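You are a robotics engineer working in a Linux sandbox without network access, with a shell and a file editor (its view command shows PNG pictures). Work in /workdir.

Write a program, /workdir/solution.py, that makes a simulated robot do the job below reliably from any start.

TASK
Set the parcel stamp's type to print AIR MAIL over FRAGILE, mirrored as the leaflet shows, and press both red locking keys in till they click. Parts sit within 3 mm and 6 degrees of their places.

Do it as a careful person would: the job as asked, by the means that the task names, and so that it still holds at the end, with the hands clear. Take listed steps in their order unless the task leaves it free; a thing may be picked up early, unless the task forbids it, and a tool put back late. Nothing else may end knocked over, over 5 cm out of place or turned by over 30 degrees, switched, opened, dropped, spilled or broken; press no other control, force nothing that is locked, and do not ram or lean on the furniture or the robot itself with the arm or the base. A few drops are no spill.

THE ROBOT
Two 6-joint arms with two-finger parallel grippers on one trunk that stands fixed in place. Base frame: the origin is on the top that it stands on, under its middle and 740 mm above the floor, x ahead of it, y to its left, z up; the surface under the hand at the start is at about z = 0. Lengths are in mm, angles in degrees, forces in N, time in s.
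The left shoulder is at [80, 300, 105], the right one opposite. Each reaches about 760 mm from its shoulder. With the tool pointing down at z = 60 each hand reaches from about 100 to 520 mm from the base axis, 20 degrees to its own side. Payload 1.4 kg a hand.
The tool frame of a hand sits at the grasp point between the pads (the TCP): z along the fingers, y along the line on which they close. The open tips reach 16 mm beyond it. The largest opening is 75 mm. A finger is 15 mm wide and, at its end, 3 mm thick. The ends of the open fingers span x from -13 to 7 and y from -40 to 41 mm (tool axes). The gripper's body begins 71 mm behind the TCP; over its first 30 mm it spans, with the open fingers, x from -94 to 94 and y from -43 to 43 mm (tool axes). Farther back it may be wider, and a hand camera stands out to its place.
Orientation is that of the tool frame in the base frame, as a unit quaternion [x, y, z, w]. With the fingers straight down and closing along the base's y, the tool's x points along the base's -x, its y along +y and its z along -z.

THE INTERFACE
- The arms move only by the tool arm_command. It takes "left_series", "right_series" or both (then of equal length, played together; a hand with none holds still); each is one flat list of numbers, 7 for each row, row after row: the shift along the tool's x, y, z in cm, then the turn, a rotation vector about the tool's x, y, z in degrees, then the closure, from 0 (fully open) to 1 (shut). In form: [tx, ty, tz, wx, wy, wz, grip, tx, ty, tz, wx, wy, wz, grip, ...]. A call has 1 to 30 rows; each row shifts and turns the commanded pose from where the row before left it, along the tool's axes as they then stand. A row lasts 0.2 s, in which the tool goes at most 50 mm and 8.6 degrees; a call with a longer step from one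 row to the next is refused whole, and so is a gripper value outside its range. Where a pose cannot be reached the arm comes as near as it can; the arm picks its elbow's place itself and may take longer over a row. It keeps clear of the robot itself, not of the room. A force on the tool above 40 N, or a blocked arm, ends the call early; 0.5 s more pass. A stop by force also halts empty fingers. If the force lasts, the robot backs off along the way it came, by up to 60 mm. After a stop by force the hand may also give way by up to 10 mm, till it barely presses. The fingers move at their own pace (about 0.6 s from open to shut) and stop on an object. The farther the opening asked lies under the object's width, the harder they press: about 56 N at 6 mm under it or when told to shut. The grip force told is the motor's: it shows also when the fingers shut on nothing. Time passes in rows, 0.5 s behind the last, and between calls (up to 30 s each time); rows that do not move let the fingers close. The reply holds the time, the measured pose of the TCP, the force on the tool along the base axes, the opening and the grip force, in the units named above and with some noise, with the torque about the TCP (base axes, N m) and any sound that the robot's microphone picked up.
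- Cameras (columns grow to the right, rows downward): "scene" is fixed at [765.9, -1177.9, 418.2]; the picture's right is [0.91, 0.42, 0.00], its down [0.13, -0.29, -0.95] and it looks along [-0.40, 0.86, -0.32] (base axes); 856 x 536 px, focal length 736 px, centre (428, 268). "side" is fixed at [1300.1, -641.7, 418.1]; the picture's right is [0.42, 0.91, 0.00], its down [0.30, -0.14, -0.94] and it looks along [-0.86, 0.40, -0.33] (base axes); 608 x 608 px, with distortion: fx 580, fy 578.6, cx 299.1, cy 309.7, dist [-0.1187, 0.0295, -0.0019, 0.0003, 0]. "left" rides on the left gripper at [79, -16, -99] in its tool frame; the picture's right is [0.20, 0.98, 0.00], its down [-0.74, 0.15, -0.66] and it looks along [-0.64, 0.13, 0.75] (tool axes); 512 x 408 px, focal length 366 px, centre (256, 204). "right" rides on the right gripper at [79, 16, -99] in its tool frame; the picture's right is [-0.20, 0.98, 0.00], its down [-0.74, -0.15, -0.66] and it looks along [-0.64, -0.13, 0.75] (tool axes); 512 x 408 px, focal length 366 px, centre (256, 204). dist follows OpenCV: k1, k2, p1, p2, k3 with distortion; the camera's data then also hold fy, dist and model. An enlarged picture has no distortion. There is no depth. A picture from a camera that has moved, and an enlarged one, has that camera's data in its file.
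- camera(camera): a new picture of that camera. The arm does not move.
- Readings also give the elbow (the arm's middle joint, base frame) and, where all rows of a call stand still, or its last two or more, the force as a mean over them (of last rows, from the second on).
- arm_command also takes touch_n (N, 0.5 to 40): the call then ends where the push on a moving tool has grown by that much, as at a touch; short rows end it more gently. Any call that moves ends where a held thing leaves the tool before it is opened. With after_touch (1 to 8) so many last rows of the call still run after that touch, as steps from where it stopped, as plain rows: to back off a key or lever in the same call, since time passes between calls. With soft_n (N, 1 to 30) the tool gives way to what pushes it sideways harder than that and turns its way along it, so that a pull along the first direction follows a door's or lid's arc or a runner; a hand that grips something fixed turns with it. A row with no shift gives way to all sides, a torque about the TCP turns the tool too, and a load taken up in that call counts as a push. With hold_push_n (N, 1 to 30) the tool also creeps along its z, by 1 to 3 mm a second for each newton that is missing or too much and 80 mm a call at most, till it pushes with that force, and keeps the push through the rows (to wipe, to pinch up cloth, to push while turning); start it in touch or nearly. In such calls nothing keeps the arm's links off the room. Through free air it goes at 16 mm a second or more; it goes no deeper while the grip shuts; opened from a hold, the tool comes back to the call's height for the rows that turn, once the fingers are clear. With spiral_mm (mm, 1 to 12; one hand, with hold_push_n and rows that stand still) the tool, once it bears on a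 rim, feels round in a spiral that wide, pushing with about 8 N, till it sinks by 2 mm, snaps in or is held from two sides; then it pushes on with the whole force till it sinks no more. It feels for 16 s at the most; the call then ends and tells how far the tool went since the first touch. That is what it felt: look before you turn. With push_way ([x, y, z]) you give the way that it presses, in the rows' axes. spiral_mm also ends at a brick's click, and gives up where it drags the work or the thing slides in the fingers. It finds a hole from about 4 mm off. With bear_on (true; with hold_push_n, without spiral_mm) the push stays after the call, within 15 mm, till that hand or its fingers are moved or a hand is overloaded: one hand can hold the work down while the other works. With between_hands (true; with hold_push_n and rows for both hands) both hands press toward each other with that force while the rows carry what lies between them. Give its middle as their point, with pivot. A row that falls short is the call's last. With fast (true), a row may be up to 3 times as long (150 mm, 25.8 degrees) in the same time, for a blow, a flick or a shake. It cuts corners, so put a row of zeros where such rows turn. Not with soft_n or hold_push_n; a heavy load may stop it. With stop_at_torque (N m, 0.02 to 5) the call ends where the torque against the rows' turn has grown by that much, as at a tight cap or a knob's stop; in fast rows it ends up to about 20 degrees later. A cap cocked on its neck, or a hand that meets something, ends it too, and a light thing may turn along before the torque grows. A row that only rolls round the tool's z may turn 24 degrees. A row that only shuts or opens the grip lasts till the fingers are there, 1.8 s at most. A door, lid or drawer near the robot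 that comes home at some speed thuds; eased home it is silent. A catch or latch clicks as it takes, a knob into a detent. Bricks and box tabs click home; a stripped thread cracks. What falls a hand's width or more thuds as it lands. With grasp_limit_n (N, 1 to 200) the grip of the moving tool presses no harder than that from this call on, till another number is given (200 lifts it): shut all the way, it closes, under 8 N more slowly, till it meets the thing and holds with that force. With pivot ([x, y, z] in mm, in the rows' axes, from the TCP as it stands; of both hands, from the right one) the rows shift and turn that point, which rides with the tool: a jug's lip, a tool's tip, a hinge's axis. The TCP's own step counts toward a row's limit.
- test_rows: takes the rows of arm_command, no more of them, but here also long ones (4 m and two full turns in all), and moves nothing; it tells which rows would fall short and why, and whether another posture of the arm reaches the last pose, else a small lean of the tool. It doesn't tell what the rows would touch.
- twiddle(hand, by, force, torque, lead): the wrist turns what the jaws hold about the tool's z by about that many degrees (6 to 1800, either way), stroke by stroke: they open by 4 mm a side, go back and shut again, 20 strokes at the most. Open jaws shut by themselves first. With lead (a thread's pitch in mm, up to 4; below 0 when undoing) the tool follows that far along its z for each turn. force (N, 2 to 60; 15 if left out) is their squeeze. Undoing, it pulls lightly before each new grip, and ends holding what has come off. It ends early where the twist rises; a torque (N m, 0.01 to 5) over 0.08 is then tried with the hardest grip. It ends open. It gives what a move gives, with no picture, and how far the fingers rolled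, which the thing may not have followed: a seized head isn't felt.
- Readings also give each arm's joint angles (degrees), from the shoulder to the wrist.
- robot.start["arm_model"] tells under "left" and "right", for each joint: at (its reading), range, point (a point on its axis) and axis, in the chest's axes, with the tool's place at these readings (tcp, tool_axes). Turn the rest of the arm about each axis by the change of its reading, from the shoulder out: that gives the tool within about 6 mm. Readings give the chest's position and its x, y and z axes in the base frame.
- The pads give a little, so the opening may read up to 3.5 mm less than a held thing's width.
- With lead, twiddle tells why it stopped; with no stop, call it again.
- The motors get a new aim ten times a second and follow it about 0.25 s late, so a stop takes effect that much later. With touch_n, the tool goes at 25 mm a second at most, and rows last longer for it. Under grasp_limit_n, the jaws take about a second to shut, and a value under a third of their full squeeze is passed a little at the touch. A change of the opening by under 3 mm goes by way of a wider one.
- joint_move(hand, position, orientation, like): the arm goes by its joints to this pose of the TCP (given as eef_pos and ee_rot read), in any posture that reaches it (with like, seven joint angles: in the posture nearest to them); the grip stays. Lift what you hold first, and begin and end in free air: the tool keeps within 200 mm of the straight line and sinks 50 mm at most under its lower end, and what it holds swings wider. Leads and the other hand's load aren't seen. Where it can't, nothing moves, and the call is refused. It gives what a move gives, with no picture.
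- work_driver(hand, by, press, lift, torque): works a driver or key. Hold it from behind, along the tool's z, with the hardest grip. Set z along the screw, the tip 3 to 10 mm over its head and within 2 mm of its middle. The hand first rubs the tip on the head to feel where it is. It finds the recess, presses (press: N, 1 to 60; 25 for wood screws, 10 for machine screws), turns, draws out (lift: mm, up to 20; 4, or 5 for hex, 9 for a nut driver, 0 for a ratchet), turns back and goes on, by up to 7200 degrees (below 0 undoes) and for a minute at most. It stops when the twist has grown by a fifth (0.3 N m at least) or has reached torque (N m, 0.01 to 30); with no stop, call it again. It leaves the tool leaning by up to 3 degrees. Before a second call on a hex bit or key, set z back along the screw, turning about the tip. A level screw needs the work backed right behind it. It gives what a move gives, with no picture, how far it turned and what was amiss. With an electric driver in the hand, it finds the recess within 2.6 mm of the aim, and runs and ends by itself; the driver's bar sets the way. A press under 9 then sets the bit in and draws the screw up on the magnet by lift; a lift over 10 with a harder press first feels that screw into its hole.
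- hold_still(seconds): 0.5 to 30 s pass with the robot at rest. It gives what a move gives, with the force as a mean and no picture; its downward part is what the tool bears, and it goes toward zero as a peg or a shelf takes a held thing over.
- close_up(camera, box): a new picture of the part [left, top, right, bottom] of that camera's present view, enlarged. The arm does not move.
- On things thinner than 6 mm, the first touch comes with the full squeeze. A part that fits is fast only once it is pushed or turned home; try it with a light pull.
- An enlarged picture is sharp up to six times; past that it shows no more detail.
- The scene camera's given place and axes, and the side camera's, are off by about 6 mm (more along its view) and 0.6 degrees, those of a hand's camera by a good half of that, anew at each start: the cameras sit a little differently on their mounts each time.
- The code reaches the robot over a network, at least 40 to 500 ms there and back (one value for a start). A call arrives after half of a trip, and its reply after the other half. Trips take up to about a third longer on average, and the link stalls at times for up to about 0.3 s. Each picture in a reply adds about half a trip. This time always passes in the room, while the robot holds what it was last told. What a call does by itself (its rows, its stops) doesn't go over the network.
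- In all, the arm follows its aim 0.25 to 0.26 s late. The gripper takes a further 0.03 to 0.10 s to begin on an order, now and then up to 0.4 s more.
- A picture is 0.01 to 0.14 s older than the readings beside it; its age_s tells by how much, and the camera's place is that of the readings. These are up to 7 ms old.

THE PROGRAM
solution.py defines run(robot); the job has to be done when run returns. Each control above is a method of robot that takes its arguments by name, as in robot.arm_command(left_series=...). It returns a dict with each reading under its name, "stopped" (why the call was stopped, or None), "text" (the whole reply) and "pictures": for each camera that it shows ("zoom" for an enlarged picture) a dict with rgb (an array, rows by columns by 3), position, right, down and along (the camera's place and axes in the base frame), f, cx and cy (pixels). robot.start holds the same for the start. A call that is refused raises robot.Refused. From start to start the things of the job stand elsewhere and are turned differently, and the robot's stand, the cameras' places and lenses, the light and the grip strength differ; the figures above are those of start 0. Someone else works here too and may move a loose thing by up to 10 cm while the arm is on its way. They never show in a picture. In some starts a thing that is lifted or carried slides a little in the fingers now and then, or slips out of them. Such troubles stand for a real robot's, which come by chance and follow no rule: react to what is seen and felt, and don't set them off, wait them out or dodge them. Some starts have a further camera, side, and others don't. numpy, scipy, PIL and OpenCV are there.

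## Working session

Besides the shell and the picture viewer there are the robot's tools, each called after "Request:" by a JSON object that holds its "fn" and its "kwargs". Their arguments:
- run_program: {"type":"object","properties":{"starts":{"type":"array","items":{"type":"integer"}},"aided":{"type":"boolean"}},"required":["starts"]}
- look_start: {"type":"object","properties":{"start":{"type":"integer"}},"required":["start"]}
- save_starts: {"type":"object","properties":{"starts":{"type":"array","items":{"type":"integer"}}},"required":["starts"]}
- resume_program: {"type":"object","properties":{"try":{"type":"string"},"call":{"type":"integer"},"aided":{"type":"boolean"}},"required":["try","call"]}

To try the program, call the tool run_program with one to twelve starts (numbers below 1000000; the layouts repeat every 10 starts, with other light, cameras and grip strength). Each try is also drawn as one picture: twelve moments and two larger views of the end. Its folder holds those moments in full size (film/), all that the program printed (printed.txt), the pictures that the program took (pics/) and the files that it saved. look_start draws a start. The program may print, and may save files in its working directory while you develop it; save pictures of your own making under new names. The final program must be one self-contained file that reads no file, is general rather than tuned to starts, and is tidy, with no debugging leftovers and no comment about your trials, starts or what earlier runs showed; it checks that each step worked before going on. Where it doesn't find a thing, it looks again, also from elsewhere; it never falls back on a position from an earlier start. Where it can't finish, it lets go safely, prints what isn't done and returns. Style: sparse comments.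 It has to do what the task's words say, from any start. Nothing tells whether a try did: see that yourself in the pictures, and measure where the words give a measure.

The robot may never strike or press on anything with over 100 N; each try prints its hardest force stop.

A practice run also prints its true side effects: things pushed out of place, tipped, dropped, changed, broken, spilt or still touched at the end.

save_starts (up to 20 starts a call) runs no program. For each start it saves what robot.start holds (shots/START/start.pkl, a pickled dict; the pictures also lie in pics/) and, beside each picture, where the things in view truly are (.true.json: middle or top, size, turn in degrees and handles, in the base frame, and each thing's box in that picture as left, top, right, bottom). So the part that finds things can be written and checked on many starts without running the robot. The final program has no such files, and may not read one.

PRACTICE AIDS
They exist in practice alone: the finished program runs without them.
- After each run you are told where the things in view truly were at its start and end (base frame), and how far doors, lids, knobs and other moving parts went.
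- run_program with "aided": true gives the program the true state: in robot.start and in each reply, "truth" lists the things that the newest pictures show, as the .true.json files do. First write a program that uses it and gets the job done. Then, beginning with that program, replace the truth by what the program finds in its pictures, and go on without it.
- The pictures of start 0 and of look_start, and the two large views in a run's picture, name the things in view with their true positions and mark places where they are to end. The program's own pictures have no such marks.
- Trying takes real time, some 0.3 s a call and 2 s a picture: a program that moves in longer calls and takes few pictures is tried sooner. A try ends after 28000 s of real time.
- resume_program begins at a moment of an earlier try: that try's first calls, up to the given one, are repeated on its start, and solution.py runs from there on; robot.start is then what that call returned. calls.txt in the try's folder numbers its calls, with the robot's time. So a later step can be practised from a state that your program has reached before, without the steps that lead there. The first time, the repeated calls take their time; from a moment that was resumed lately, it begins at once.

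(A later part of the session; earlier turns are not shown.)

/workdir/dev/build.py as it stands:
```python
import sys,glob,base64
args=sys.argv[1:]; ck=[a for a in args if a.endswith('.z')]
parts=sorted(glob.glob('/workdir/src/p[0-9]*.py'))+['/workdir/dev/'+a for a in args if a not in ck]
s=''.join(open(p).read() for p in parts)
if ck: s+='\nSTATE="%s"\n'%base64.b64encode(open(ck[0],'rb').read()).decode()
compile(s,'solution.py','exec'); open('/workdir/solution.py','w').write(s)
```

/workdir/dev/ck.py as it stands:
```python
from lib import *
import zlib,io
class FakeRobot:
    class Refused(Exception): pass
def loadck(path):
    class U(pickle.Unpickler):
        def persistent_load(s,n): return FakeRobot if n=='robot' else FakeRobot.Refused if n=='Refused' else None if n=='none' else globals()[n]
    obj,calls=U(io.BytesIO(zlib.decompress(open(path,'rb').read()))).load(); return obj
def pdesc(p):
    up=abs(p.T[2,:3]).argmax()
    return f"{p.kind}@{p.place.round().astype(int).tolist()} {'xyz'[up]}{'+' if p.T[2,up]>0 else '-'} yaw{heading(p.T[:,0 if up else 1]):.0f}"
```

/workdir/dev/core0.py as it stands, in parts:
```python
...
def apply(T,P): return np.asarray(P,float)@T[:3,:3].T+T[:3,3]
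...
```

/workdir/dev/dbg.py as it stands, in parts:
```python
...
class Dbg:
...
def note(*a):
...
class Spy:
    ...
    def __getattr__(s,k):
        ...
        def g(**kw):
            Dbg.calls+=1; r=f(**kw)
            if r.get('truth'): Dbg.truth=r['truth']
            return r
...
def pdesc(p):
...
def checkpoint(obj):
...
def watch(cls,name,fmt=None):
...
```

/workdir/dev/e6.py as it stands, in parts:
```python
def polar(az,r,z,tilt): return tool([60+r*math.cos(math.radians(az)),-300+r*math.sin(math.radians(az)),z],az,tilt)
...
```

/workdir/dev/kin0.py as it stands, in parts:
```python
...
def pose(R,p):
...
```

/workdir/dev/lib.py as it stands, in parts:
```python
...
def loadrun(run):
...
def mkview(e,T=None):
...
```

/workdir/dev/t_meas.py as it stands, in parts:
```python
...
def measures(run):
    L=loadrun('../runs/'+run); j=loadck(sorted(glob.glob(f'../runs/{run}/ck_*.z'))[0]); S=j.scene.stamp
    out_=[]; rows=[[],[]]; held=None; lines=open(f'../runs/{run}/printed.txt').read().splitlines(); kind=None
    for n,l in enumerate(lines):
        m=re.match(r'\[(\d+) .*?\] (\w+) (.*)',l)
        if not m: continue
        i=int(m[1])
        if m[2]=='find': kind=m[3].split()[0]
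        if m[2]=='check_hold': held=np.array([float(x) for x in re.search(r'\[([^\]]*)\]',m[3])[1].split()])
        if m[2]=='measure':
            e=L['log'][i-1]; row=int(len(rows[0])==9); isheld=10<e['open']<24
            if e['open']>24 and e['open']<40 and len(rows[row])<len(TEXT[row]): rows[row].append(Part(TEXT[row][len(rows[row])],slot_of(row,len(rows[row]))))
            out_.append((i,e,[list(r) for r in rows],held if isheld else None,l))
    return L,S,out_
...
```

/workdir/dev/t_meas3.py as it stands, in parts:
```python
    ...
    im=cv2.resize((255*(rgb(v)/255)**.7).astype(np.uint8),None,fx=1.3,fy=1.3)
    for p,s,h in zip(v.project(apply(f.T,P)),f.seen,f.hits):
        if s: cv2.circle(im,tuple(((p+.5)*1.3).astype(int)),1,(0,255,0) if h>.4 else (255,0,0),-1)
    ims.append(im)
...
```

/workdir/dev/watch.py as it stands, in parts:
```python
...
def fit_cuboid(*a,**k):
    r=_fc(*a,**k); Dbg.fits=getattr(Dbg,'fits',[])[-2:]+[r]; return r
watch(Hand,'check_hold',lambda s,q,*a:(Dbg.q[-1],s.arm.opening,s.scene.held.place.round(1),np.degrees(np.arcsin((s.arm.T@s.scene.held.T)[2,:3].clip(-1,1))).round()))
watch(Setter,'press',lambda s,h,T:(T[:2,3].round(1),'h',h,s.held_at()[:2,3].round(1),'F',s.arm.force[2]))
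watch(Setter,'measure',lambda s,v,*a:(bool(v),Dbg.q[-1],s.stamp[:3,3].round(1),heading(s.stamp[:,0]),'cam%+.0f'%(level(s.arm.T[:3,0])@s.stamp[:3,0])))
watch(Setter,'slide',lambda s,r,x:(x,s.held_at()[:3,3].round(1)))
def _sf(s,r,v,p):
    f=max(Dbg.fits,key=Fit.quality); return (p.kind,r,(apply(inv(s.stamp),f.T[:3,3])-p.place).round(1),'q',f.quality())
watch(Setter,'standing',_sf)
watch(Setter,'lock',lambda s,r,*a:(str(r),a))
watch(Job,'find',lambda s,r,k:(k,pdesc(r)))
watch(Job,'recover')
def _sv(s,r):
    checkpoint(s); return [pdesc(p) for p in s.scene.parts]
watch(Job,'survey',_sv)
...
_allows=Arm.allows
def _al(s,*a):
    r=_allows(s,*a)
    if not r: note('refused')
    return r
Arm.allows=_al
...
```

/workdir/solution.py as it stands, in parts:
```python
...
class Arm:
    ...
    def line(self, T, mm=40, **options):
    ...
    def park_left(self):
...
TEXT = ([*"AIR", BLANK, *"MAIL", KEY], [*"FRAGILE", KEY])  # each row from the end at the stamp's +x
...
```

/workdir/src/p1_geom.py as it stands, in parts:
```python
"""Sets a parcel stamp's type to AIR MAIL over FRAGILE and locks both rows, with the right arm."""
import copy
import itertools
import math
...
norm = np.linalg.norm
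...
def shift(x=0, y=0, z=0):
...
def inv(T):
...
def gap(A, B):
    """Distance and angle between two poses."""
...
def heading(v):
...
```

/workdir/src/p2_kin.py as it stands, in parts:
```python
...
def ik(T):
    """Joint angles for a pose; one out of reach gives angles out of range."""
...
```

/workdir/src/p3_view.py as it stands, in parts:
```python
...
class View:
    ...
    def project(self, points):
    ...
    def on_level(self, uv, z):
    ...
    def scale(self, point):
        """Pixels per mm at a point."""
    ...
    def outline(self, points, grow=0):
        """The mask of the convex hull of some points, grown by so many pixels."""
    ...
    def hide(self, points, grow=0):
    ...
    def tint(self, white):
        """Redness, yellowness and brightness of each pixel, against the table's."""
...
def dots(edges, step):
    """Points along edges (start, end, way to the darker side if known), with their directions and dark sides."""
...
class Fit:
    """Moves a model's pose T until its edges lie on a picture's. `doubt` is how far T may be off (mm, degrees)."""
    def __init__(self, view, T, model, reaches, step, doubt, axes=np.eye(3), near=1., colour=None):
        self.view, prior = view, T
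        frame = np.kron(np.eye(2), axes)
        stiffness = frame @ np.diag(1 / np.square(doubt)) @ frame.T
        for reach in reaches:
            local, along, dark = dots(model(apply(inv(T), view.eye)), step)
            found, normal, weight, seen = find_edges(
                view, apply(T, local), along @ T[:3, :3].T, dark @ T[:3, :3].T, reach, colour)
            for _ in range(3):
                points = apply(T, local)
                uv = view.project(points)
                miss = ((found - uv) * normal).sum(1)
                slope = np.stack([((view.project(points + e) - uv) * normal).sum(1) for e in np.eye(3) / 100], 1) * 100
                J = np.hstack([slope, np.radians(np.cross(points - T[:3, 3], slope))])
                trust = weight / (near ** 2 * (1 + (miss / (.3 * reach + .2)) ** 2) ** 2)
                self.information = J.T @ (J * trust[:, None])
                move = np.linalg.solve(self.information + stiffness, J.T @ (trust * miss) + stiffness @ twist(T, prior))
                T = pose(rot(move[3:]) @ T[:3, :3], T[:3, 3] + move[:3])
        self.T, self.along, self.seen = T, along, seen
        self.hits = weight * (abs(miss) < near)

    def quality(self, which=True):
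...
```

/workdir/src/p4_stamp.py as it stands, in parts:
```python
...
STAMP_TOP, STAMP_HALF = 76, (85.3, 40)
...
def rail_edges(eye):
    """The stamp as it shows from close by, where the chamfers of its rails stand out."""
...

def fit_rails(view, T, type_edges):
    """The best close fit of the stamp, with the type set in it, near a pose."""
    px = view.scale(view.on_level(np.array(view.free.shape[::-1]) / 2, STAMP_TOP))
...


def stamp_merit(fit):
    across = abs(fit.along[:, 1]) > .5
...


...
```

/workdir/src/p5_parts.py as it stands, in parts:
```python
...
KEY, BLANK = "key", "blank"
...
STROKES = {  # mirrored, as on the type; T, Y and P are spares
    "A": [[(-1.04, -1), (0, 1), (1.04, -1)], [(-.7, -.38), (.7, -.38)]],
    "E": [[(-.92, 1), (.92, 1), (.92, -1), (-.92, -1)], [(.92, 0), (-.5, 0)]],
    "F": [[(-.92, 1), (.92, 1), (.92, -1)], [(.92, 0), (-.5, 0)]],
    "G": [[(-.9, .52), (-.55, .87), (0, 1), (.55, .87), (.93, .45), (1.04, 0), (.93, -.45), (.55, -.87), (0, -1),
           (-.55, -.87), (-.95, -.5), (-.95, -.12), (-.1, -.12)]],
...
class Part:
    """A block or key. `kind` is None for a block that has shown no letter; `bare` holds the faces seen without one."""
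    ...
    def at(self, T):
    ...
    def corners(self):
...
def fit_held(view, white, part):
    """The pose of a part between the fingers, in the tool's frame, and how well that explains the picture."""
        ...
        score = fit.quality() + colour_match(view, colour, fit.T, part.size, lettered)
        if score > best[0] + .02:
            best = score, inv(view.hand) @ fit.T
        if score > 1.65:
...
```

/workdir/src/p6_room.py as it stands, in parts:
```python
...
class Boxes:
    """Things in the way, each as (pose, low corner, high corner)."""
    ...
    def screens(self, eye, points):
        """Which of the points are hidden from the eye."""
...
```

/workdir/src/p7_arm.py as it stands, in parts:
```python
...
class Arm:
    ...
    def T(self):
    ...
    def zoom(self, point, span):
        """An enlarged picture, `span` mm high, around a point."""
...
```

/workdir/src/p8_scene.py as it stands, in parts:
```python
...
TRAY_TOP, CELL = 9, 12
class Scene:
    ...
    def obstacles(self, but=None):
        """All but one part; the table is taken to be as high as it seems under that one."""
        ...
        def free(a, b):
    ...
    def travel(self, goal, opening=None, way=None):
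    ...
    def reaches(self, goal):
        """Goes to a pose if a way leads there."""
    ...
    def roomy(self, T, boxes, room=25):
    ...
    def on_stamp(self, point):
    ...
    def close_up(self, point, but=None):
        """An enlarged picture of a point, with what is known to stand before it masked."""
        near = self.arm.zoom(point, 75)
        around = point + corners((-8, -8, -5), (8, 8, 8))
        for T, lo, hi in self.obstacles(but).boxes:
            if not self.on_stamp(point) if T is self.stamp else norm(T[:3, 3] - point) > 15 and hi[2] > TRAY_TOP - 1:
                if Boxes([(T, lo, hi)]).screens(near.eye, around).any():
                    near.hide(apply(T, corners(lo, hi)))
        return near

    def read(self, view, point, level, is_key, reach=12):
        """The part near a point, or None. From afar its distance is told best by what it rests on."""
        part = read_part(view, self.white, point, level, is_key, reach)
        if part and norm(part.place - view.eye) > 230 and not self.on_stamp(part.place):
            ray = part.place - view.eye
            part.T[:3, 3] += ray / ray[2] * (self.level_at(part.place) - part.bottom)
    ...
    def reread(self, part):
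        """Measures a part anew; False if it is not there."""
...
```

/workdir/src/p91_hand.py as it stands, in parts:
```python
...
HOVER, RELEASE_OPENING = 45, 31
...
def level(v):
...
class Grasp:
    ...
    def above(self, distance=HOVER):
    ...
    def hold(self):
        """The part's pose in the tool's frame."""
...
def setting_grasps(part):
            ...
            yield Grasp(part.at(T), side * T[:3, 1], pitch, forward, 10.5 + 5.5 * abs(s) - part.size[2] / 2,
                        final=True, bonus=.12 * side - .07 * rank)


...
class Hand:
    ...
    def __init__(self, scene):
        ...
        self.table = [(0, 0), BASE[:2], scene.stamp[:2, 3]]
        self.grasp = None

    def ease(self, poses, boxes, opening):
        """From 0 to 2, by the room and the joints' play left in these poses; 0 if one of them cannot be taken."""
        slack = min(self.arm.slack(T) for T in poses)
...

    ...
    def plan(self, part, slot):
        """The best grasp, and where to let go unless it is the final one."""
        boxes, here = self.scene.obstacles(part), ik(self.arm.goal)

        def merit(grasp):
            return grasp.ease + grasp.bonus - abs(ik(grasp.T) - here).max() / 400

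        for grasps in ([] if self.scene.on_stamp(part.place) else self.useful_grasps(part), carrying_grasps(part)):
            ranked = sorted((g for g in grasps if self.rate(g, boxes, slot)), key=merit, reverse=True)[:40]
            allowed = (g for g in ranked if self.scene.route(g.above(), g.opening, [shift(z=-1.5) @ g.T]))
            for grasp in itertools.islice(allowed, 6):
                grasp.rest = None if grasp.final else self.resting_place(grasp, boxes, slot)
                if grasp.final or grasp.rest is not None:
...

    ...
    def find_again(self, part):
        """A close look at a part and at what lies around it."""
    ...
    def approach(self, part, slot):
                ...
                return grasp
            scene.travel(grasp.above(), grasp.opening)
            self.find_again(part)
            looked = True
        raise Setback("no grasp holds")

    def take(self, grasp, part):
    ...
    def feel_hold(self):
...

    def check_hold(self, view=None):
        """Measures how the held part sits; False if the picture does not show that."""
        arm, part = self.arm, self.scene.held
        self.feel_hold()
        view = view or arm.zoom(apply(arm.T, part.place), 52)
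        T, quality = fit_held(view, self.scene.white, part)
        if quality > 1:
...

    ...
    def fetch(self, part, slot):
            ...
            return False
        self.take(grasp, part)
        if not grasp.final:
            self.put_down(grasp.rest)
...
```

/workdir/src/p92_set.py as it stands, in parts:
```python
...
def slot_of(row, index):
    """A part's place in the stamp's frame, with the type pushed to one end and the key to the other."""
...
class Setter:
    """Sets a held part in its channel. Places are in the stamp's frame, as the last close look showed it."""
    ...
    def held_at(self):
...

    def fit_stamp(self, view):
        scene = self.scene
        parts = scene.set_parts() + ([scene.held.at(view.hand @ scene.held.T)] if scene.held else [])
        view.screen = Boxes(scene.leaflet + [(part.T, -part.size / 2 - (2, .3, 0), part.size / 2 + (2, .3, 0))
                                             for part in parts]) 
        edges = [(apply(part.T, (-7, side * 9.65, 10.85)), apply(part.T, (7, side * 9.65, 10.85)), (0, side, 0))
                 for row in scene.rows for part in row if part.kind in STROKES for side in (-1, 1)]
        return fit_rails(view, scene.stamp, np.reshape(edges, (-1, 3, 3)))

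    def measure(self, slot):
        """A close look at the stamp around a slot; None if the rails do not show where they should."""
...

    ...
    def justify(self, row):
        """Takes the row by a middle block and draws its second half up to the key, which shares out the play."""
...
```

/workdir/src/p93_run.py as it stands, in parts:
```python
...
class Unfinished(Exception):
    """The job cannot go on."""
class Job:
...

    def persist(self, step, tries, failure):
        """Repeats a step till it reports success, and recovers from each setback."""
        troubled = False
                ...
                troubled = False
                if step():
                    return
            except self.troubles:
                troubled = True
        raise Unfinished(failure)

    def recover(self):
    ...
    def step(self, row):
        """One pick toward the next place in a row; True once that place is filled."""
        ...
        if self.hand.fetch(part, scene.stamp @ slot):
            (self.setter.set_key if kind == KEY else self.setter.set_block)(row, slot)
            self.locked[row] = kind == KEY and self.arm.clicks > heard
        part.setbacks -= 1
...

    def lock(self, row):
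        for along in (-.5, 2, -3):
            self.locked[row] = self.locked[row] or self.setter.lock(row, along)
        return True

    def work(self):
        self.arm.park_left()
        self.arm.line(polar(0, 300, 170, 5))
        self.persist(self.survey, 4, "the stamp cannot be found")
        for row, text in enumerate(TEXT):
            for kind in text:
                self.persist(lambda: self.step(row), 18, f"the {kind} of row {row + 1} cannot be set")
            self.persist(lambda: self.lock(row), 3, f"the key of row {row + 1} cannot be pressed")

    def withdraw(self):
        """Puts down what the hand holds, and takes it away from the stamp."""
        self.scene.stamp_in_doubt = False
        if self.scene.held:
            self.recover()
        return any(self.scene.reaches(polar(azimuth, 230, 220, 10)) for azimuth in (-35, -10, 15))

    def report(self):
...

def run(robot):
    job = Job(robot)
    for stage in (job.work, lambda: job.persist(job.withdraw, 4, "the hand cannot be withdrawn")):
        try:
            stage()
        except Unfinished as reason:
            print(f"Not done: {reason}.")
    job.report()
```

View /workdir/v/a.png

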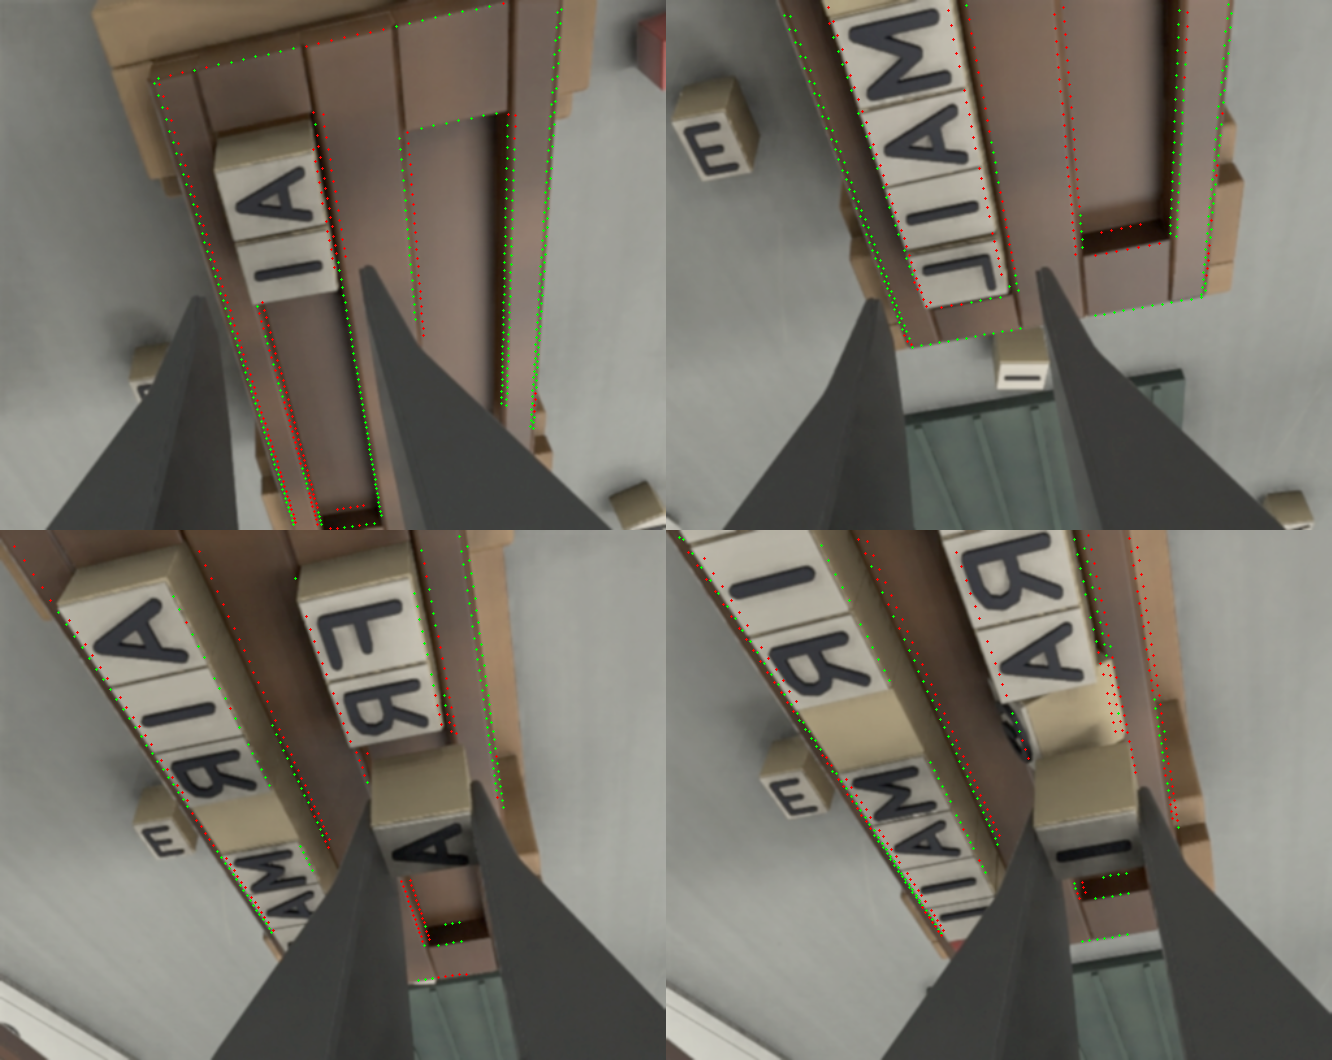

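```bash
cd /workdir/dev; python3 - <<'E'
def sub(f,a,b):
    s=open(f).read(); assert s.count(a)==1,(f,a,s.count(a)); open(f,'w').write(s.replace(a,b))
f='/workdir/src/p4_stamp.py'
s=open(f).read(); a=s.index('def fit_rails'); b=s.index('def stamp_merit')
s=s[:a]+'''def fit_rails(view, T, parts):
    """The best close fit near a pose of the stamp and the parts set in it."""
    px = view.scale(view.on_level(np.array(view.free.shape[::-1]) / 2, STAMP_TOP))
    plates = [(*apply(part.T, [(x, side * 9.65, 10.85) for x in (-7, 7)]), (0, side, 0))
              for part in parts if part.kind in STROKES for side in (-1, 1)]
    points, along, dark = dots(np.vstack([rail_edges(apply(inv(T), view.eye))] + [[plate] for plate in plates]), 2.5)
    edges = np.stack([points - along, points + along, dark], 1)
    if parts:
        boxes = Boxes([(part.T, -part.size / 2 - (2, .5, 0), part.size / 2 + (2, .5, 0)) for part in parts])
        edges = edges[~boxes.screens(apply(inv(T), view.eye), points)]
    fits = [Fit(view, T @ shift(0, y, z), lambda eye: edges, [max(2, px * mm) for mm in (1.5, 1, .7, .5)], 2.5,
                (1.2, 2, 1, .2, .2, .6), T[:3, :3], max(1, .25 * px))
            for y, z in itertools.product((0, -1.6, 1.6, -3.2, 3.2), (0, -2.5, 2.5))]
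    return max(fits, key=lambda fit: fit.hits.sum() * (1 - norm(apply(inv(T), fit.T[:3, 3])[::2]) ** 2 / 400))


'''+s[b:]
open(f,'w').write(s)
f='/workdir/src/p92_set.py'
s=open(f).read(); a=s.index('    def fit_stamp'); b=s.index('    def measure')
s=s[:a]+'''    def fit_stamp(self, view):
        scene, bare = self.scene, copy.copy(view)
        if scene.held:
            bare.hide(scene.held.at(view.hand @ scene.held.T).corners(), 6)
        return fit_rails(bare, scene.stamp, sum(scene.rows, []))

'''+s[b:]
open(f,'w').write(s)
sub('/workdir/src/p3_view.py','self.T, self.along, self.seen = T, along, seen','self.T, self.along, self.seen, self.local = T, along, seen, local')
E
python3 - <<'E'
s=open('/workdir/dev/t_meas3.py').read().splitlines()
s=[l for l in s if not l.strip().startswith('edges =')]
s=['    P=f.local' if l.strip().startswith('P,_,_') else l for l in s]
open('/workdir/dev/t_meas3.py','w').write('\n'.join(s).replace("for p,s,h in zip(v.project(apply(f.T,P)),f.seen,f.hits)","for p,s,h,z in zip(v.project(apply(f.T,P)),f.seen,f.hits,P[:,2])").replace("(0,255,0) if h>.4 else (255,0,0)","(0,255,255*int(z>5)) if h>.4 else (255,0,255*int(z>5))")+'\n')
E
OMP_NUM_THREADS=1 python3 t_meas2.py 027_start9; OMP_NUM_THREADS=1 python3 t_meas3.py 027_start9 80,130,170,138
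```

```text
70 [0, 0] held cam+1 [ 0.3 -1.6  1. ] q0.72 n246 x31/46 0.5s 
71 [1, 0]      cam+1 [-1.  -0.7  0.8] q0.73 n321 x4/39 0.6s True
79 [1, 0] held cam+1 [ 0.8 -0.6  0.9] q0.71 n303 x18/30 0.5s 
80 [2, 0]      cam+1 [ 1.  -1.  -0.8] q0.59 n320 x26/47 0.5s True
86 [2, 0] held cam-1 [ 0.3 -0.   1.8] q0.63 n242 x3/3 0.5s 
87 [3, 0]      cam-1 [-0.4 -1.5  0.3] q0.74 n292 x4/10 0.5s True
97 [3, 0] held cam+1 [0.2 0.4 1. ] q0.73 n313 x15/24 0.5s 
98 [4, 0]      cam+1 [ 0.9 -0.1  0.8] q0.77 n451 x19/25 0.4s True
103 [4, 0] held cam+1 [-0.   0.3  1.2] q0.73 n286 x21/31 0.4s 
104 [5, 0]      cam+1 [0.8 0.5 1.1] q0.74 n392 x27/35 0.4s True
109 [5, 0] held cam-1 [-0.8 -0.   0.9] q0.62 n228 x7/22 0.5s 
110 [6, 0]      cam-1 [ 0.9 -0.6  1.3] q0.67 n302 x14/16 0.4s True
115 [6, 0] held cam+1 [2.1 1.6 2.8] q0.67 n199 x25/25 0.5s 
116 [7, 0]      cam+1 [1.3 1.3 1.3] q0.65 n280 x32/45 0.5s True
121 [7, 0] held cam+1 [0.7 1.4 1.7] q0.69 n189 x25/27 0.4s 
128 [7, 0] held cam+1 [0.6 1.5 1.8] q0.69 n188 x26/27 0.4s 
129 [7, 0] held cam+1 [2.4 2.1 1.2] q0.71 n201 x26/32 0.5s 
130 [8, 0]      cam+1 [1.  1.5 1.7] q0.64 n224 x30/44 0.4s True
138 [8, 0] held cam+1 [0.1 1.5 2.2] q0.64 n150 x23/29 0.4s 
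139 [9, 0]      cam+1 [ 1.2 -0.   2.3] q0.65 n156 x38/40 0.5s True
140 [9, 0]      cam+1 [0.9 1.7 2.1] q0.68 n160 x27/35 0.4s 
153 [9, 0] held cam-1 [ 0.5 -0.9  1.4] q0.77 n210 x5/5 0.4s 
154 [9, 1]      cam-1 [ 1.1 -1.   1.3] q0.71 n207 x14/16 0.4s True
159 [9, 1] held cam+1 [ 0.4 -0.2  1.7] q0.66 n153 x24/36 0.3s 
160 [9, 2]      cam+1 [ 0.6 -0.2  1.5] q0.62 n286 x37/54 0.4s True
170 [9, 2] held cam+1 [ 0.5  1.3 -1.5] q0.51 n146 x3/17 0.3s 
171 [9, 3]      cam+1 [0.3 0.1 1.5] q0.62 n270 x23/30 0.4s True
181 [9, 3] held cam+1 [0.4 0.3 1.4] q0.59 n170 x8/15 0.3s 
182 [9, 4]      cam+1 [-0.4  1.4 -0.6] q0.60 n257 x28/29 0.4s False
187 [9, 4] held cam+1 [0.6 0.4 1.6] q0.63 n200 x13/13 0.4s 
194 [9, 4] held cam+1 [ 0.9 -0.1  0.9] q0.67 n215 x11/12 0.4s 
195 [9, 5]      cam+1 [ 1.3 -0.2  1.7] q0.63 n289 x30/30 0.4s True
200 [9, 5] held cam+1 [0.  1.2 1.5] q0.55 n119 x0/0 0.3s 
201 [9, 6]      cam+1 [-1.3  0.5  1.8] q0.51 n163 x17/30 0.3s False
```

View /workdir/v/a.png

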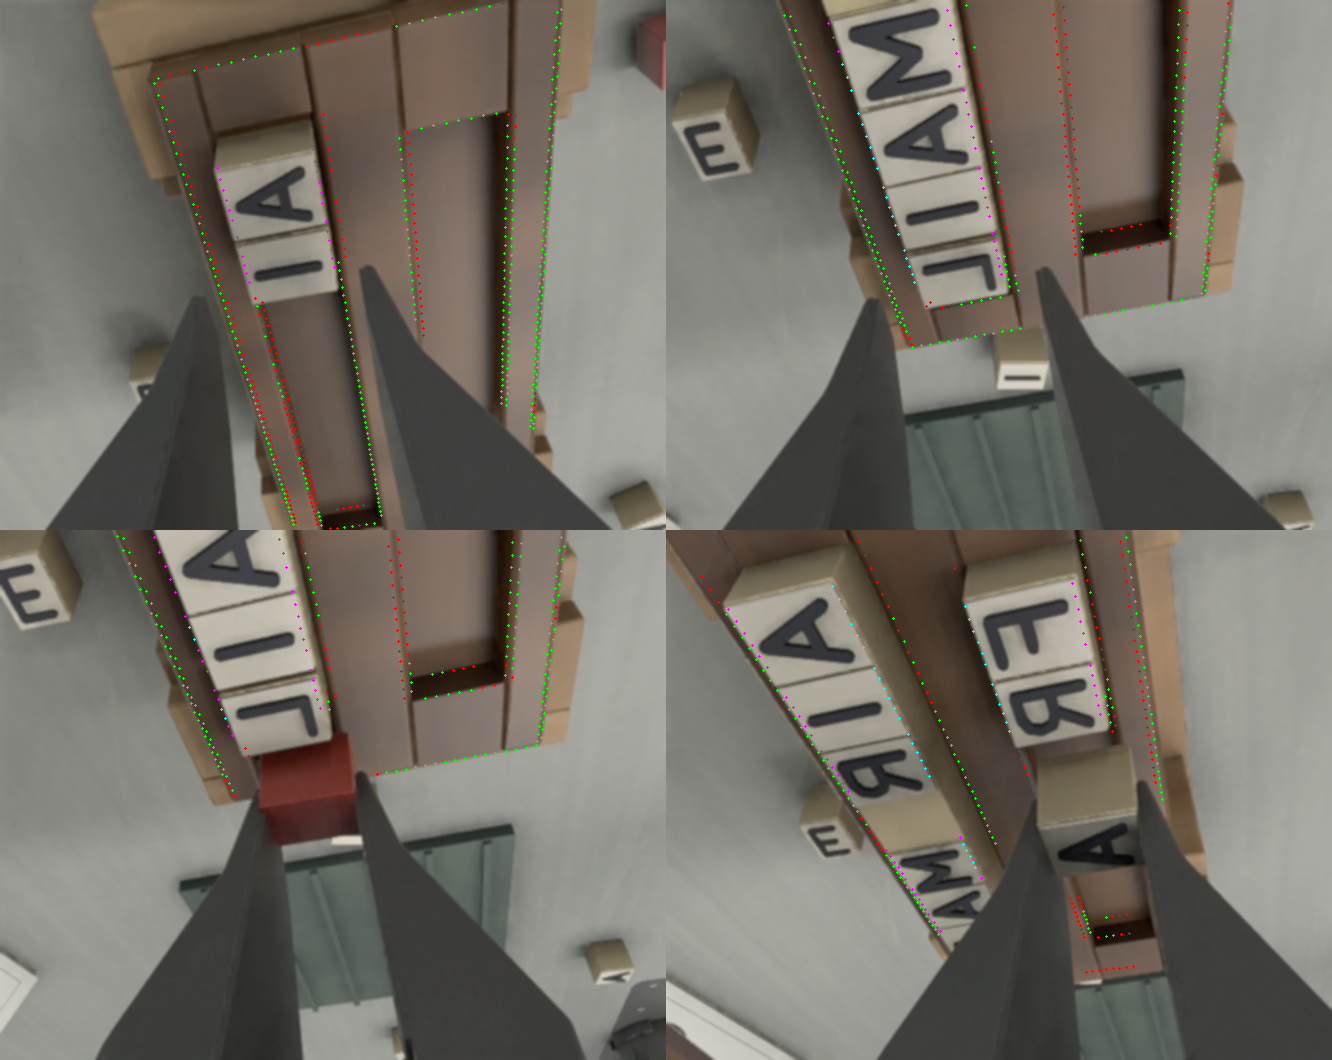

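```bash
cd /workdir/dev; cat > t_meas4.py <<'E'
from t_meas import *
import inspect
run='027_start9'; L,S,M=measures(run); j=loadck(sorted(glob.glob(f'../runs/{run}/ck_*.z'))[0]); sc=j.scene; st=j.setter
src=open('/workdir/src/p4_stamp.py').read(); src=src[src.index('def fit_rails'):src.index('def stamp_merit')]
M=[m for m in M if m[0] in (80,87,98,104,110,116,130,138,154,159,160,170,171,181)]; V={m[0]:mkview(m[1]) for m in M}
for w,z in ((9.65,10.85),(10,10.85),(10.25,10.85),(10.5,10.85),(10,10.2),(10.25,10.2),(10,11.6),(10.25,11.6)):
    exec(src.replace('side * 9.65, 10.85',f'side * {w}, {z}'),Setter.fit_stamp.__globals__)
    R=[]
    for i,e,rows,held,l in M:
        v=V[i]; sc.stamp=S; sc.rows=rows
        sc.held=None if held is None else Part('A',pose(v.hand[:3,:3].T@S[:3,:3],held))
        f=st.fit_stamp(v); top=f.local[:,2]>5; R.append((f.quality(top),f.quality(~top),*apply(inv(S),f.T[:3,3])))
    R=np.array(R); print(w,z,R[:,:2].mean(0).round(3),R[:,3].round(1),R[:,4].round(1))
E
OMP_NUM_THREADS=1 python3 t_meas4.py
```

```text
9.65 10.85 [0.44 0.68] [-1.3 -1.7 -0.1  0.5 -0.5  1.3  1.6  1.9 -1.1 -0.1 -0.   1.3  0.2  0.3] [-0.8  0.4  0.9  1.1  1.2  1.2  1.5  1.9  1.3  1.7  1.4 -1.5  1.4  1.4]
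10 10.85 [0.47 0.69] [-1.3 -1.8 -0.1  0.5 -0.7  1.7  1.7  1.9 -1.2 -0.3 -0.  -0.   0.2  0.2] [-0.8  0.5  0.9  1.1  0.8  2.6  1.6  1.9  1.2  1.5  1.4  1.6  1.5  1.1]
10.25 10.85 [0.42 0.67] [-1.2 -1.6 -0.1  0.5 -0.7  1.7  1.7  1.9 -1.2  0.8 -0.  -0.   0.2  0.2] [-0.8  0.6  0.9  1.1  0.8  2.6  1.6  1.9  1.2 -0.2  1.5  0.8  1.9  0.1]
10.5 10.85 [0.53 0.65] [-1.2 -1.6 -0.1  0.5 -0.3  1.3  1.6  1.7 -1.1 -0.3 -0.   0.   0.2  0.2] [-0.8  0.7  0.9  1.2  1.2  1.3  1.6  1.9  1.4  0.8  2.   0.7  1.2 -0. ]
10 10.2 [0.   0.69] [-1.3 -1.7 -0.1  0.5 -0.5  1.3  1.7  1.9 -1.1 -0.2 -0.   1.2  0.2  0.2] [-0.8  0.6  0.9  1.1  1.2  1.3  1.6  1.9  1.3  1.7  1.5 -0.9  1.6 -0.3]
10.25 10.2 [0.   0.69] [-1.3 -1.7 -0.1  0.5 -0.5  1.3  1.7  1.9 -1.1 -0.2 -0.   1.2  0.2  0.2] [-0.8  0.6  0.9  1.1  1.2  1.3  1.6  1.9  1.3  1.7  1.5 -0.9  1.6 -0.3]
10 11.6 [0.44 0.68] [-1.3 -1.7 -0.1  0.5 -0.8  1.7  1.7  1.9 -1.2 -0.3 -0.   0.   0.2  0.2] [-0.8  0.5  0.9  1.2  0.5  2.6  1.6  1.9  1.2  0.9  1.3  0.8  1.4  0.1]
10.25 11.6 [0.39 0.68] [-1.2 -1.7 -0.1  0.5 -0.7  1.7  1.7  1.9 -1.1 -0.2 -0.  -0.   0.2  0.2] [-0.8  0.6  0.9  1.1  0.4  2.6  1.6  1.9  1.3  2.   1.4  0.4  1.7 -0.3]
```

```bash
cd /workdir/dev; python3 - <<'E'
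def sub(f,a,b):
    s=open(f).read(); assert s.count(a)==1,(f,a,s.count(a)); open(f,'w').write(s.replace(a,b))
sub('/workdir/src/p4_stamp.py','side * 9.65, 10.85','side * 10.1, 10.9')
sub('/workdir/src/p4_stamp.py','max(1, .25 * px))','max(1, .35 * px))')
f='/workdir/src/p8_scene.py'
sub(f,'''        near = self.arm.zoom(point, 75)
        around = point + corners((-8, -8, -5), (8, 8, 8))
        for T, lo, hi in self.obstacles(but).boxes:
            if not self.on_stamp(point) if T is self.stamp else norm(T[:3, 3] - point) > 15 and hi[2] > TRAY_TOP - 1:
                if Boxes([(T, lo, hi)]).screens(near.eye, around).any():
                    near.hide(apply(T, corners(lo, hi)))
        return near
''','''        near = self.arm.zoom(point, 75)
        around = point + corners((-8, -8, -5), (8, 8, 8))
        red, yellow, _ = near.tint(self.white)
        wood = ((red > .17) & (red > .6 * yellow) & (red < abs(yellow) + .3)).astype(np.uint8)
        for T, lo, hi in self.obstacles(but).boxes:
            if not self.on_stamp(point) if T is self.stamp else norm(T[:3, 3] - point) > 15 and hi[2] > TRAY_TOP - 1:
                if Boxes([(T, lo, hi)]).screens(near.eye, around).any():
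                    mask = near.outline(apply(T, corners(lo, hi)))
                    if T is self.stamp:
                        mask &= cv2.dilate(cv2.morphologyEx(wood, cv2.MORPH_OPEN, np.ones((3, 3))), np.ones((7, 7)))
                    near.free &= 1 - mask
        return near
''')
f='/workdir/src/p5_parts.py'
sub(f,'''        if score > best[0] + .02:
            best = score, inv(view.hand) @ fit.T''','''        if score > best[0] + .1:
            best = score, inv(view.hand) @ fit.T''')
f='/workdir/src/p91_hand.py'
sub(f,'''        self.grasp = None

''','''        self.grasp = None
        self.mishaps = []  # poses of the tool at which something went wrong

''')
sub(f,'''        boxes, here = self.scene.obstacles(part), ik(self.arm.goal)

        def merit(grasp):
            return grasp.ease + grasp.bonus - abs(ik(grasp.T) - here).max() / 400
''','''        boxes, here = self.scene.obstacles(part), ik(self.arm.goal)
        around = part.place + corners((-6, -6, -4), (6, 6, 8))

        def merit(grasp):
            eyes = [apply(grasp.above(height), self.arm.calibration.mount[:3, 3]) for height in (9, HOVER)]
            hidden = np.mean([boxes.screens(eye, around) for eye in eyes])
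            poses = [grasp.T] + [slot @ inv(grasp.hold())] * grasp.final
            tried = sum(math.exp(-norm(gap(T, mishap)) ** 2 / 600) for T in poses for mishap in self.mishaps)
            return grasp.ease + grasp.bonus - abs(ik(grasp.T) - here).max() / 400 - hidden - .6 * tried
''')
sub(f,'''            scene.travel(grasp.above(), grasp.opening)
            self.find_again(part)
            looked = True
''','''            with self.attempt(grasp.T):
                scene.travel(grasp.above(), grasp.opening)
                self.find_again(part)
            looked = True
''')
sub(f,'''    def ease(self, poses, boxes, opening):''','''    @contextlib.contextmanager
    def attempt(self, T):
        self.mishaps.append(T)
        yield
        self.mishaps.pop()

    def ease(self, poses, boxes, opening):''')
sub(f,'''        self.take(grasp, part)
        if not grasp.final:''','''        with self.attempt(grasp.T):
            self.take(grasp, part)
        if not grasp.final:''')
sub(f,'''    def check_hold(self, view=None):
        """Measures how the held part sits; False if the picture does not show that."""
        arm, part = self.arm, self.scene.held
        self.feel_hold()
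        view = view or arm.zoom(apply(arm.T, part.place), 52)
        T, quality = fit_held(view, self.scene.white, part)''','''    def check_hold(self):
        """Measures how the held part sits; False if the picture does not show that."""
        arm, part = self.arm, self.scene.held
        self.feel_hold()
        T, quality = fit_held(arm.zoom(apply(arm.T, part.place), 52), self.scene.white, part)''')
sub(f,'bonus=.12 * side - .07 * rank','bonus=.15 * side - .07 * rank')
sub('/workdir/src/p1_geom.py','import copy\n','import contextlib\nimport copy\n')
f='/workdir/src/p93_run.py'
sub(f,'''            (self.setter.set_key if kind == KEY else self.setter.set_block)(row, slot)
''','''            with self.hand.attempt(scene.stamp @ slot @ inv(part.T)):
                (self.setter.set_key if kind == KEY else self.setter.set_block)(row, slot)
''')
sub(f,'''        for along in (-.5, 2, -3):
            self.locked[row] = self.locked[row] or self.setter.lock(row, along)
        return True
''','''        for along in (-.5, 2, -3):
            self.locked[row] = self.locked[row] or self.setter.lock(row, along)
        return True
''')
sub(f,'''            self.persist(lambda: self.lock(row), 3,''','''            self.persist(lambda: self.setter.justify(row), 4, f"row {row + 1} cannot be evened out")
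            self.persist(lambda: self.lock(row), 3,''')
sub(f,'''        return any(self.scene.reaches(polar(azimuth, 230, 220, 10)) for azimuth in (-35, -10, 15))
''','''        boxes = self.scene.obstacles()
        rests = [polar(azimuth, 300, 190, 5) for azimuth in (-35, -10, 15, -60)] + [shift(z=60) @ self.arm.goal]
        return any(self.scene.roomy(T, boxes) and self.scene.reaches(T) for T in rests)
''')
f='/workdir/dev/watch.py'
sub(f,'''def _sf(s,r,v,p):
    f=max(Dbg.fits,key=Fit.quality); return (p.kind,r,(apply(inv(s.stamp),f.T[:3,3])-p.place).round(1),'q',f.quality())
watch(Setter,'standing',_sf)''','''def _sf(s,r,v,p):
    f=max(Dbg.fits,key=Fit.quality); return (p.kind,str(r),(apply(inv(s.stamp),f.T[:3,3])-p.place).round(1),'q',f.quality())
watch(Setter,'stands',_sf)
watch(Setter,'justify',lambda s,r,*a:(str(r),))
watch(Setter,'sink',lambda s,r,d:None)
watch(Scene,'travel',lambda s,r,*a,**k:None)
watch(Hand,'put_down',lambda s,r,T:(pdesc(s.scene.parts[-1]),))
watch(Hand,'drag',lambda s,r,p:(pdesc(p),))''')
sub(f,"[-2:]+[r]","[-3:]+[r]")
sub(f,"(x,s.held_at()[:3,3].round(1))","(x,s.held_at()[:3,3].round(1),'F',(s.arm.force@s.stamp[:3,:3]).round())")
sub(f,"(bool(v),Dbg.q[-1],s.stamp[:3,3].round(1),heading(s.stamp[:,0]),'cam%+.0f'%(level(s.arm.T[:3,0])@s.stamp[:3,0]))","(bool(v),Dbg.q[-1],apply(inv(Dbg.S0),s.stamp[:3,3]).round(1),heading(s.stamp[:,0]),'side%+.0f'%-(level(s.arm.T[:3,0])@s.stamp[:3,0]))")
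sub(f,"    checkpoint(s); return","    Dbg.S0=s.scene.stamp; checkpoint(s); return")
sub(f,'''    r=_allows(s,*a)
    if not r: note('refused')''','''    r=_allows(s,*a)
    if not r: note('refused',Dbg.text[:260].replace('\\n',' '))''')
sub('/workdir/dev/dbg.py',"            if r.get('truth')","            Dbg.text=r.get('text','')\n            if r.get('truth')")
E
OMP_NUM_THREADS=1 python3 t_meas2.py 027_start9 | cut -c1-75; cat > t_e.py <<'E'
from t_meas import *
L=loadrun('../runs/027_start9'); j=loadck('../runs/027_start9/ck_0159.z'); sc=j.scene
v=mkview(L['log'][201]); sc.arm.zoom=lambda *a:v
sc.rows=[[Part(k,slot_of(0,i)) for i,k in enumerate(TEXT[0])],[]]
p=[p for p in sc.parts if p.kind=='E' and norm(p.place-(353,-152,11))<20][0]
print(sc.reread(p),pdesc(p)); im=rgb(v); im[v.free==0]//=3; out([im],1)
E
python3 t_e.py
```

```text
70 [0, 0] held cam+1 [ 0.3 -1.6  1. ] q0.76 n261 x32/46 0.5s 
71 [1, 0]      cam+1 [-1.  -0.8  0.9] q0.72 n319 x3/39 0.5s True
79 [1, 0] held cam+1 [ 0.8 -0.7  0.9] q0.73 n312 x19/30 0.4s 
80 [2, 0]      cam+1 [ 1.  -1.  -0.7] q0.62 n338 x27/46 0.4s True
86 [2, 0] held cam-1 [ 0.2 -0.   1.8] q0.67 n257 x3/3 0.5s 
87 [3, 0]      cam-1 [ 1.3 -1.4  0.7] q0.78 n312 x9/9 0.5s True
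97 [3, 0] held cam+1 [0.3 0.3 1. ] q0.68 n295 x19/24 0.4s 
98 [4, 0]      cam+1 [ 0.8 -0.1  0.8] q0.76 n443 x19/25 0.4s True
103 [4, 0] held cam+1 [-0.1  0.3  1.2] q0.72 n283 x23/31 0.4s 
104 [5, 0]      cam+1 [0.9 0.5 1.1] q0.71 n379 x27/35 0.4s True
109 [5, 0] held cam-1 [1.3 0.2 1.2] q0.73 n266 x18/27 0.4s 
110 [6, 0]      cam-1 [ 1.  -0.8  0.9] q0.73 n330 x14/16 0.4s True
115 [6, 0] held cam+1 [2.1 1.6 2.8] q0.67 n198 x25/25 0.4s 
116 [7, 0]      cam+1 [1.3 1.3 1.3] q0.66 n281 x35/45 0.4s True
121 [7, 0] held cam+1 [0.7 1.5 1.6] q0.66 n181 x25/27 0.4s 
128 [7, 0] held cam+1 [0.6 1.6 1.8] q0.67 n182 x25/27 0.4s 
129 [7, 0] held cam+1 [1.1 1.6 0.2] q0.64 n181 x23/32 0.4s 
130 [8, 0]      cam+1 [1.1 1.6 1.7] q0.61 n212 x29/44 0.4s True
138 [8, 0] held cam+1 [0.2 1.5 2.2] q0.63 n147 x25/29 0.4s 
139 [9, 0]      cam+1 [1.2 0.  2.2] q0.69 n165 x37/39 0.4s True
140 [9, 0]      cam+1 [0.9 1.7 2.1] q0.63 n149 x26/35 0.4s 
153 [9, 0] held cam-1 [ 0.9 -0.8  0.9] q0.73 n199 x5/5 0.4s 
154 [9, 1]      cam-1 [ 1.2 -1.1  1. ] q0.80 n233 x16/16 0.4s True
159 [9, 1] held cam+1 [ 0.4 -0.2  1.6] q0.70 n165 x28/37 0.3s 
160 [9, 2]      cam+1 [ 0.7 -0.2  1.6] q0.66 n305 x40/54 0.4s True
170 [9, 2] held cam+1 [0.2 0.1 1.6] q0.66 n184 x10/15 0.3s 
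171 [9, 3]      cam+1 [0.6 0.1 1.6] q0.65 n284 x23/30 0.4s True
181 [9, 3] held cam+1 [-0.4  0.3  1.2] q0.66 n189 x8/15 0.3s 
182 [9, 4]      cam+1 [0.4 0.5 1.9] q0.66 n266 x11/28 0.4s False
187 [9, 4] held cam+1 [0.9 0.4 2. ] q0.63 n202 x13/13 0.4s 
194 [9, 4] held cam+1 [ 1.3 -0.1  1.3] q0.61 n195 x12/12 0.4s 
195 [9, 5]      cam+1 [ 1.6 -0.2  2.1] q0.68 n309 x30/30 0.4s True
200 [9, 5] held cam+1 [-0.   1.2  2.3] q0.64 n141 x0/0 0.3s 
201 [9, 6]      cam+1 [-1.3 -0.   1.8] q0.54 n172 x18/30 0.3s False
True E@[354, -151, 11] z+ yaw-0
```

```bash
cd /workdir/dev; python3 - <<'E'
def sub(f,a,b):
    s=open(f).read(); assert s.count(a)==1,(f,a,s.count(a)); open(f,'w').write(s.replace(a,b))
f='/workdir/src/p93_run.py'
sub(f,'''    def persist(self, step, tries, failure):
        """Repeats a step till it reports success, and recovers from each setback."""''','''    def persist(self, step, tries):
        """Repeats a step till it reports success, and recovers from each setback."""''')
sub(f,'''                if step():
                    return
            except self.troubles:
                troubled = True
        raise Unfinished(failure)
''','''                if step():
                    return True
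            except self.troubles:
                troubled = True
        return False
''')
s=open(f).read(); a=s.index('    def lock(self, row):'); b=s.index('    def withdraw')
s=s[:a]+'''    def lock(self, row):
        self.locked[row] = self.locked[row] or any(self.setter.lock(row, along) for along in (-.5, 2, -3))
        return self.locked[row]

    def work(self):
        self.arm.park_left()
        self.arm.line(polar(0, 300, 170, 5))
        if not self.persist(self.survey, 4):
            raise Unfinished("the stamp cannot be found")
        for row, text in enumerate(TEXT):
            for kind in text:
                if not self.persist(lambda: self.step(row), 18):
                    raise Unfinished(f"the {kind} of row {row + 1} cannot be set")
            if not self.persist(lambda: self.setter.justify(row), 3):
                print(f"Row {row + 1} is not evened out.")
            self.persist(lambda: self.lock(row), 3)

'''+s[b:]
a=s.index('def run(robot)')
s=s[:a]+'''def run(robot):
    job = Job(robot)
    try:
        job.work()
    except Unfinished as reason:
        print(f"Not done: {reason}.")
    if not job.persist(job.withdraw, 4):
        print("The hand is not withdrawn.")
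    job.report()
'''
open(f,'w').write(s)
E
python3 build.py dbg.py watch.py; python3 -m pyflakes ../solution.py 2>/dev/null | head
```

```text
(no output)
```

Request:
{"fn": "run_program", "kwargs": {"starts": [15]}}

```text
start 15: the program ran to its end; ended at 1117 s after 731 calls; force stops 0; side effects: none; picture: runs/028_start15/film.png
truly, at the start (base frame, mm): letter a type block middle [346.0, -35.0, 12.0], turned 9.0 degrees; letter a type block middle [461.0, -182.0, 12.0], turned 28.0 degrees; letter a type block middle [254.0, -335.0, 12.0], turned -66.0 degrees; letter i type block middle [359.0, 42.0, 12.0], turned -74.0 degrees; letter i type block middle [272.0, 27.0, 12.0], turned -41.0 degrees; letter i type block middle [255.0, -253.0, 12.0], turned -10.0 degrees; letter r type block middle [497.0, -236.0, 12.0], turned 163.0 degrees; letter r type block middle [400.0, -464.0, 12.0], turned -103.0 degrees; blank type block middle [747.0, -307.0, 11.0], turned -46.0 degrees; letter m type block middle [505.0, -464.0, 8.0], turned -137.0 degrees; letter l type block middle [651.0, -584.0, 8.0], turned 102.0 degrees; letter l type block middle [611.0, -241.0, 12.0], turned 113.0 degrees; letter f type block middle [204.0, 94.0, 12.0], turned -129.0 degrees; letter g type block middle [224.0, -156.0, 10.0], turned -127.0 degrees; letter e type block middle [369.0, -81.0, 12.0], turned -82.0 degrees; locking key middle [535.0, -539.0, 10.0], turned -15.0 degrees
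truly, at the end (base frame, mm): letter a type block middle [346.0, -35.0, 12.0], turned 9.0 degrees; letter a type block middle [254.0, -335.0, 12.0], turned -66.0 degrees; letter i type block middle [359.0, 42.0, 12.0], turned -74.0 degrees; letter i type block middle [272.0, 27.0, 12.0], turned -41.0 degrees; letter i type block middle [434.0, -271.0, 80.0], turned -45.0 degrees; letter r type block middle [422.0, -259.0, 80.0], turned -45.0 degrees; letter r type block middle [400.0, -464.0, 12.0], turned -103.0 degrees; blank type block middle [748.0, -300.0, 8.0], turned -41.0 degrees; letter m type block middle [505.0, -464.0, 8.0], turned -137.0 degrees; letter l type block middle [338.0, -397.0, 10.0], turned -12.0 degrees; letter l type block middle [611.0, -241.0, 12.0], turned 113.0 degrees; letter f type block middle [204.0, 94.0, 12.0], turned -129.0 degrees; letter g type block middle [224.0, -156.0, 10.0], turned -127.0 degrees; letter e type block middle [369.0, -81.0, 12.0], turned -82.0 degrees; locking key middle [535.0, -539.0, 10.0], turned -15.0 degrees; locking key middle [478.0, -77.0, 10.0], turned 154.0 degrees
ead False blank@[686, -278, 11] x- yaw-130 2.8
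[213 c666 129s] reread False blank@[709, -284, 11] x- yaw-130 2.8
[214 c667 129s] reread True blank@[745, -292, 10] x- yaw-131 2.1
[214 c667 129s] drag blank@[745, -292, 10] x- yaw-131
[214 c667 129s] find blank blank@[745, -292, 10] x- yaw-131
[214 c667 129s] plan blank None
[214 c667 130s] plan_drag [  5.  61.  51.  20.  93. -87.] [-58.  16.   0.]
[215 c672 131s] reread True blank@[744, -293, 12] x- yaw-130 3.4
[216 c673 132s] plan_drag [  5.  61.  51.  20.  93. -87.] [-58.  16.   0.]
[217 c677 132s] reread True blank@[744, -293, 11] x- yaw-130 2.5
[218 c678 133s] plan_drag [  2.  60.  51.  22.  80. -84.] [-58.  16.   0.]
[219 c686 134s] reread False blank@[686, -278, 11] x- yaw-130 2.5
[220 c687 134s] reread False blank@[709, -284, 11] x- yaw-130 2.5
[221 c688 134s] reread True blank@[745, -292, 10] x- yaw-131 2.2
[221 c688 134s] drag blank@[745, -292, 10] x- yaw-131
[221 c688 134s] find blank blank@[745, -292, 10] x- yaw-131
[221 c688 134s] plan blank None
[221 c688 135s] plan_drag [  5.  61.  51.  20.  93. -87.] [-58.  16.   0.]
[222 c692 135s] reread True blank@[744, -292, 10] x- yaw-130 2.0
[223 c693 136s] plan_drag [  2.  60.  51.  22.  80. -84.] [-58.  16.   0.]
[224 c697 137s] reread True blank@[744, -294, 12] x- yaw-128 3.3
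[225 c698 137s] plan_drag [  2.  60.  51.  22.  80. -84.] [-58.  16.   0.]
[226 c707 138s] reread False blank@[686, -278, 12] x- yaw-128 3.3
[227 c708 138s] reread False blank@[709, -285, 12] x- yaw-128 3.3
[228 c709 138s] reread True blank@[745, -292, 11] x- yaw-131 2.3
[228 c709 138s] drag blank@[745, -292, 11] x- yaw-131
[228 c709 138s] find blank blank@[745, -292, 11] x- yaw-131
[228 c709 138s] plan blank None
[228 c709 139s] plan_drag [  5.  62.  51.  20.  93. -87.] [-58.  16.   0.]
[229 c713 140s] reread True blank@[744, -293, 10] x- yaw-131 1.9
[230 c714 140s] plan_drag [  2.  60.  51.  22.  80. -84.] [-58.  16.   0.]
[231 c718 141s] reread True blank@[744, -294, 11] x- yaw-131 2.6
[232 c719 142s] plan_drag [  2.  60.  51.  22.  80. -84.] [-58.  16.   0.]
[233 c727 142s] reread False blank@[686, -278, 11] x- yaw-131 2.6
[234 c728 142s] reread False blank@[709, -284, 11] x- yaw-131 2.6
[235 c729 143s] reread True blank@[745, -291, 11] x- yaw-131 2.4
[235 c729 143s] drag blank@[745, -291, 11] x- yaw-131
Not done: the blank of row 1 cannot be set.
Row 1 still lacks: blank, M, A, I, L, key.
Row 2 still lacks: F, R, A, G, I, L, E, key.
[235 c731 143s] END [3, 0] [False, False]
```

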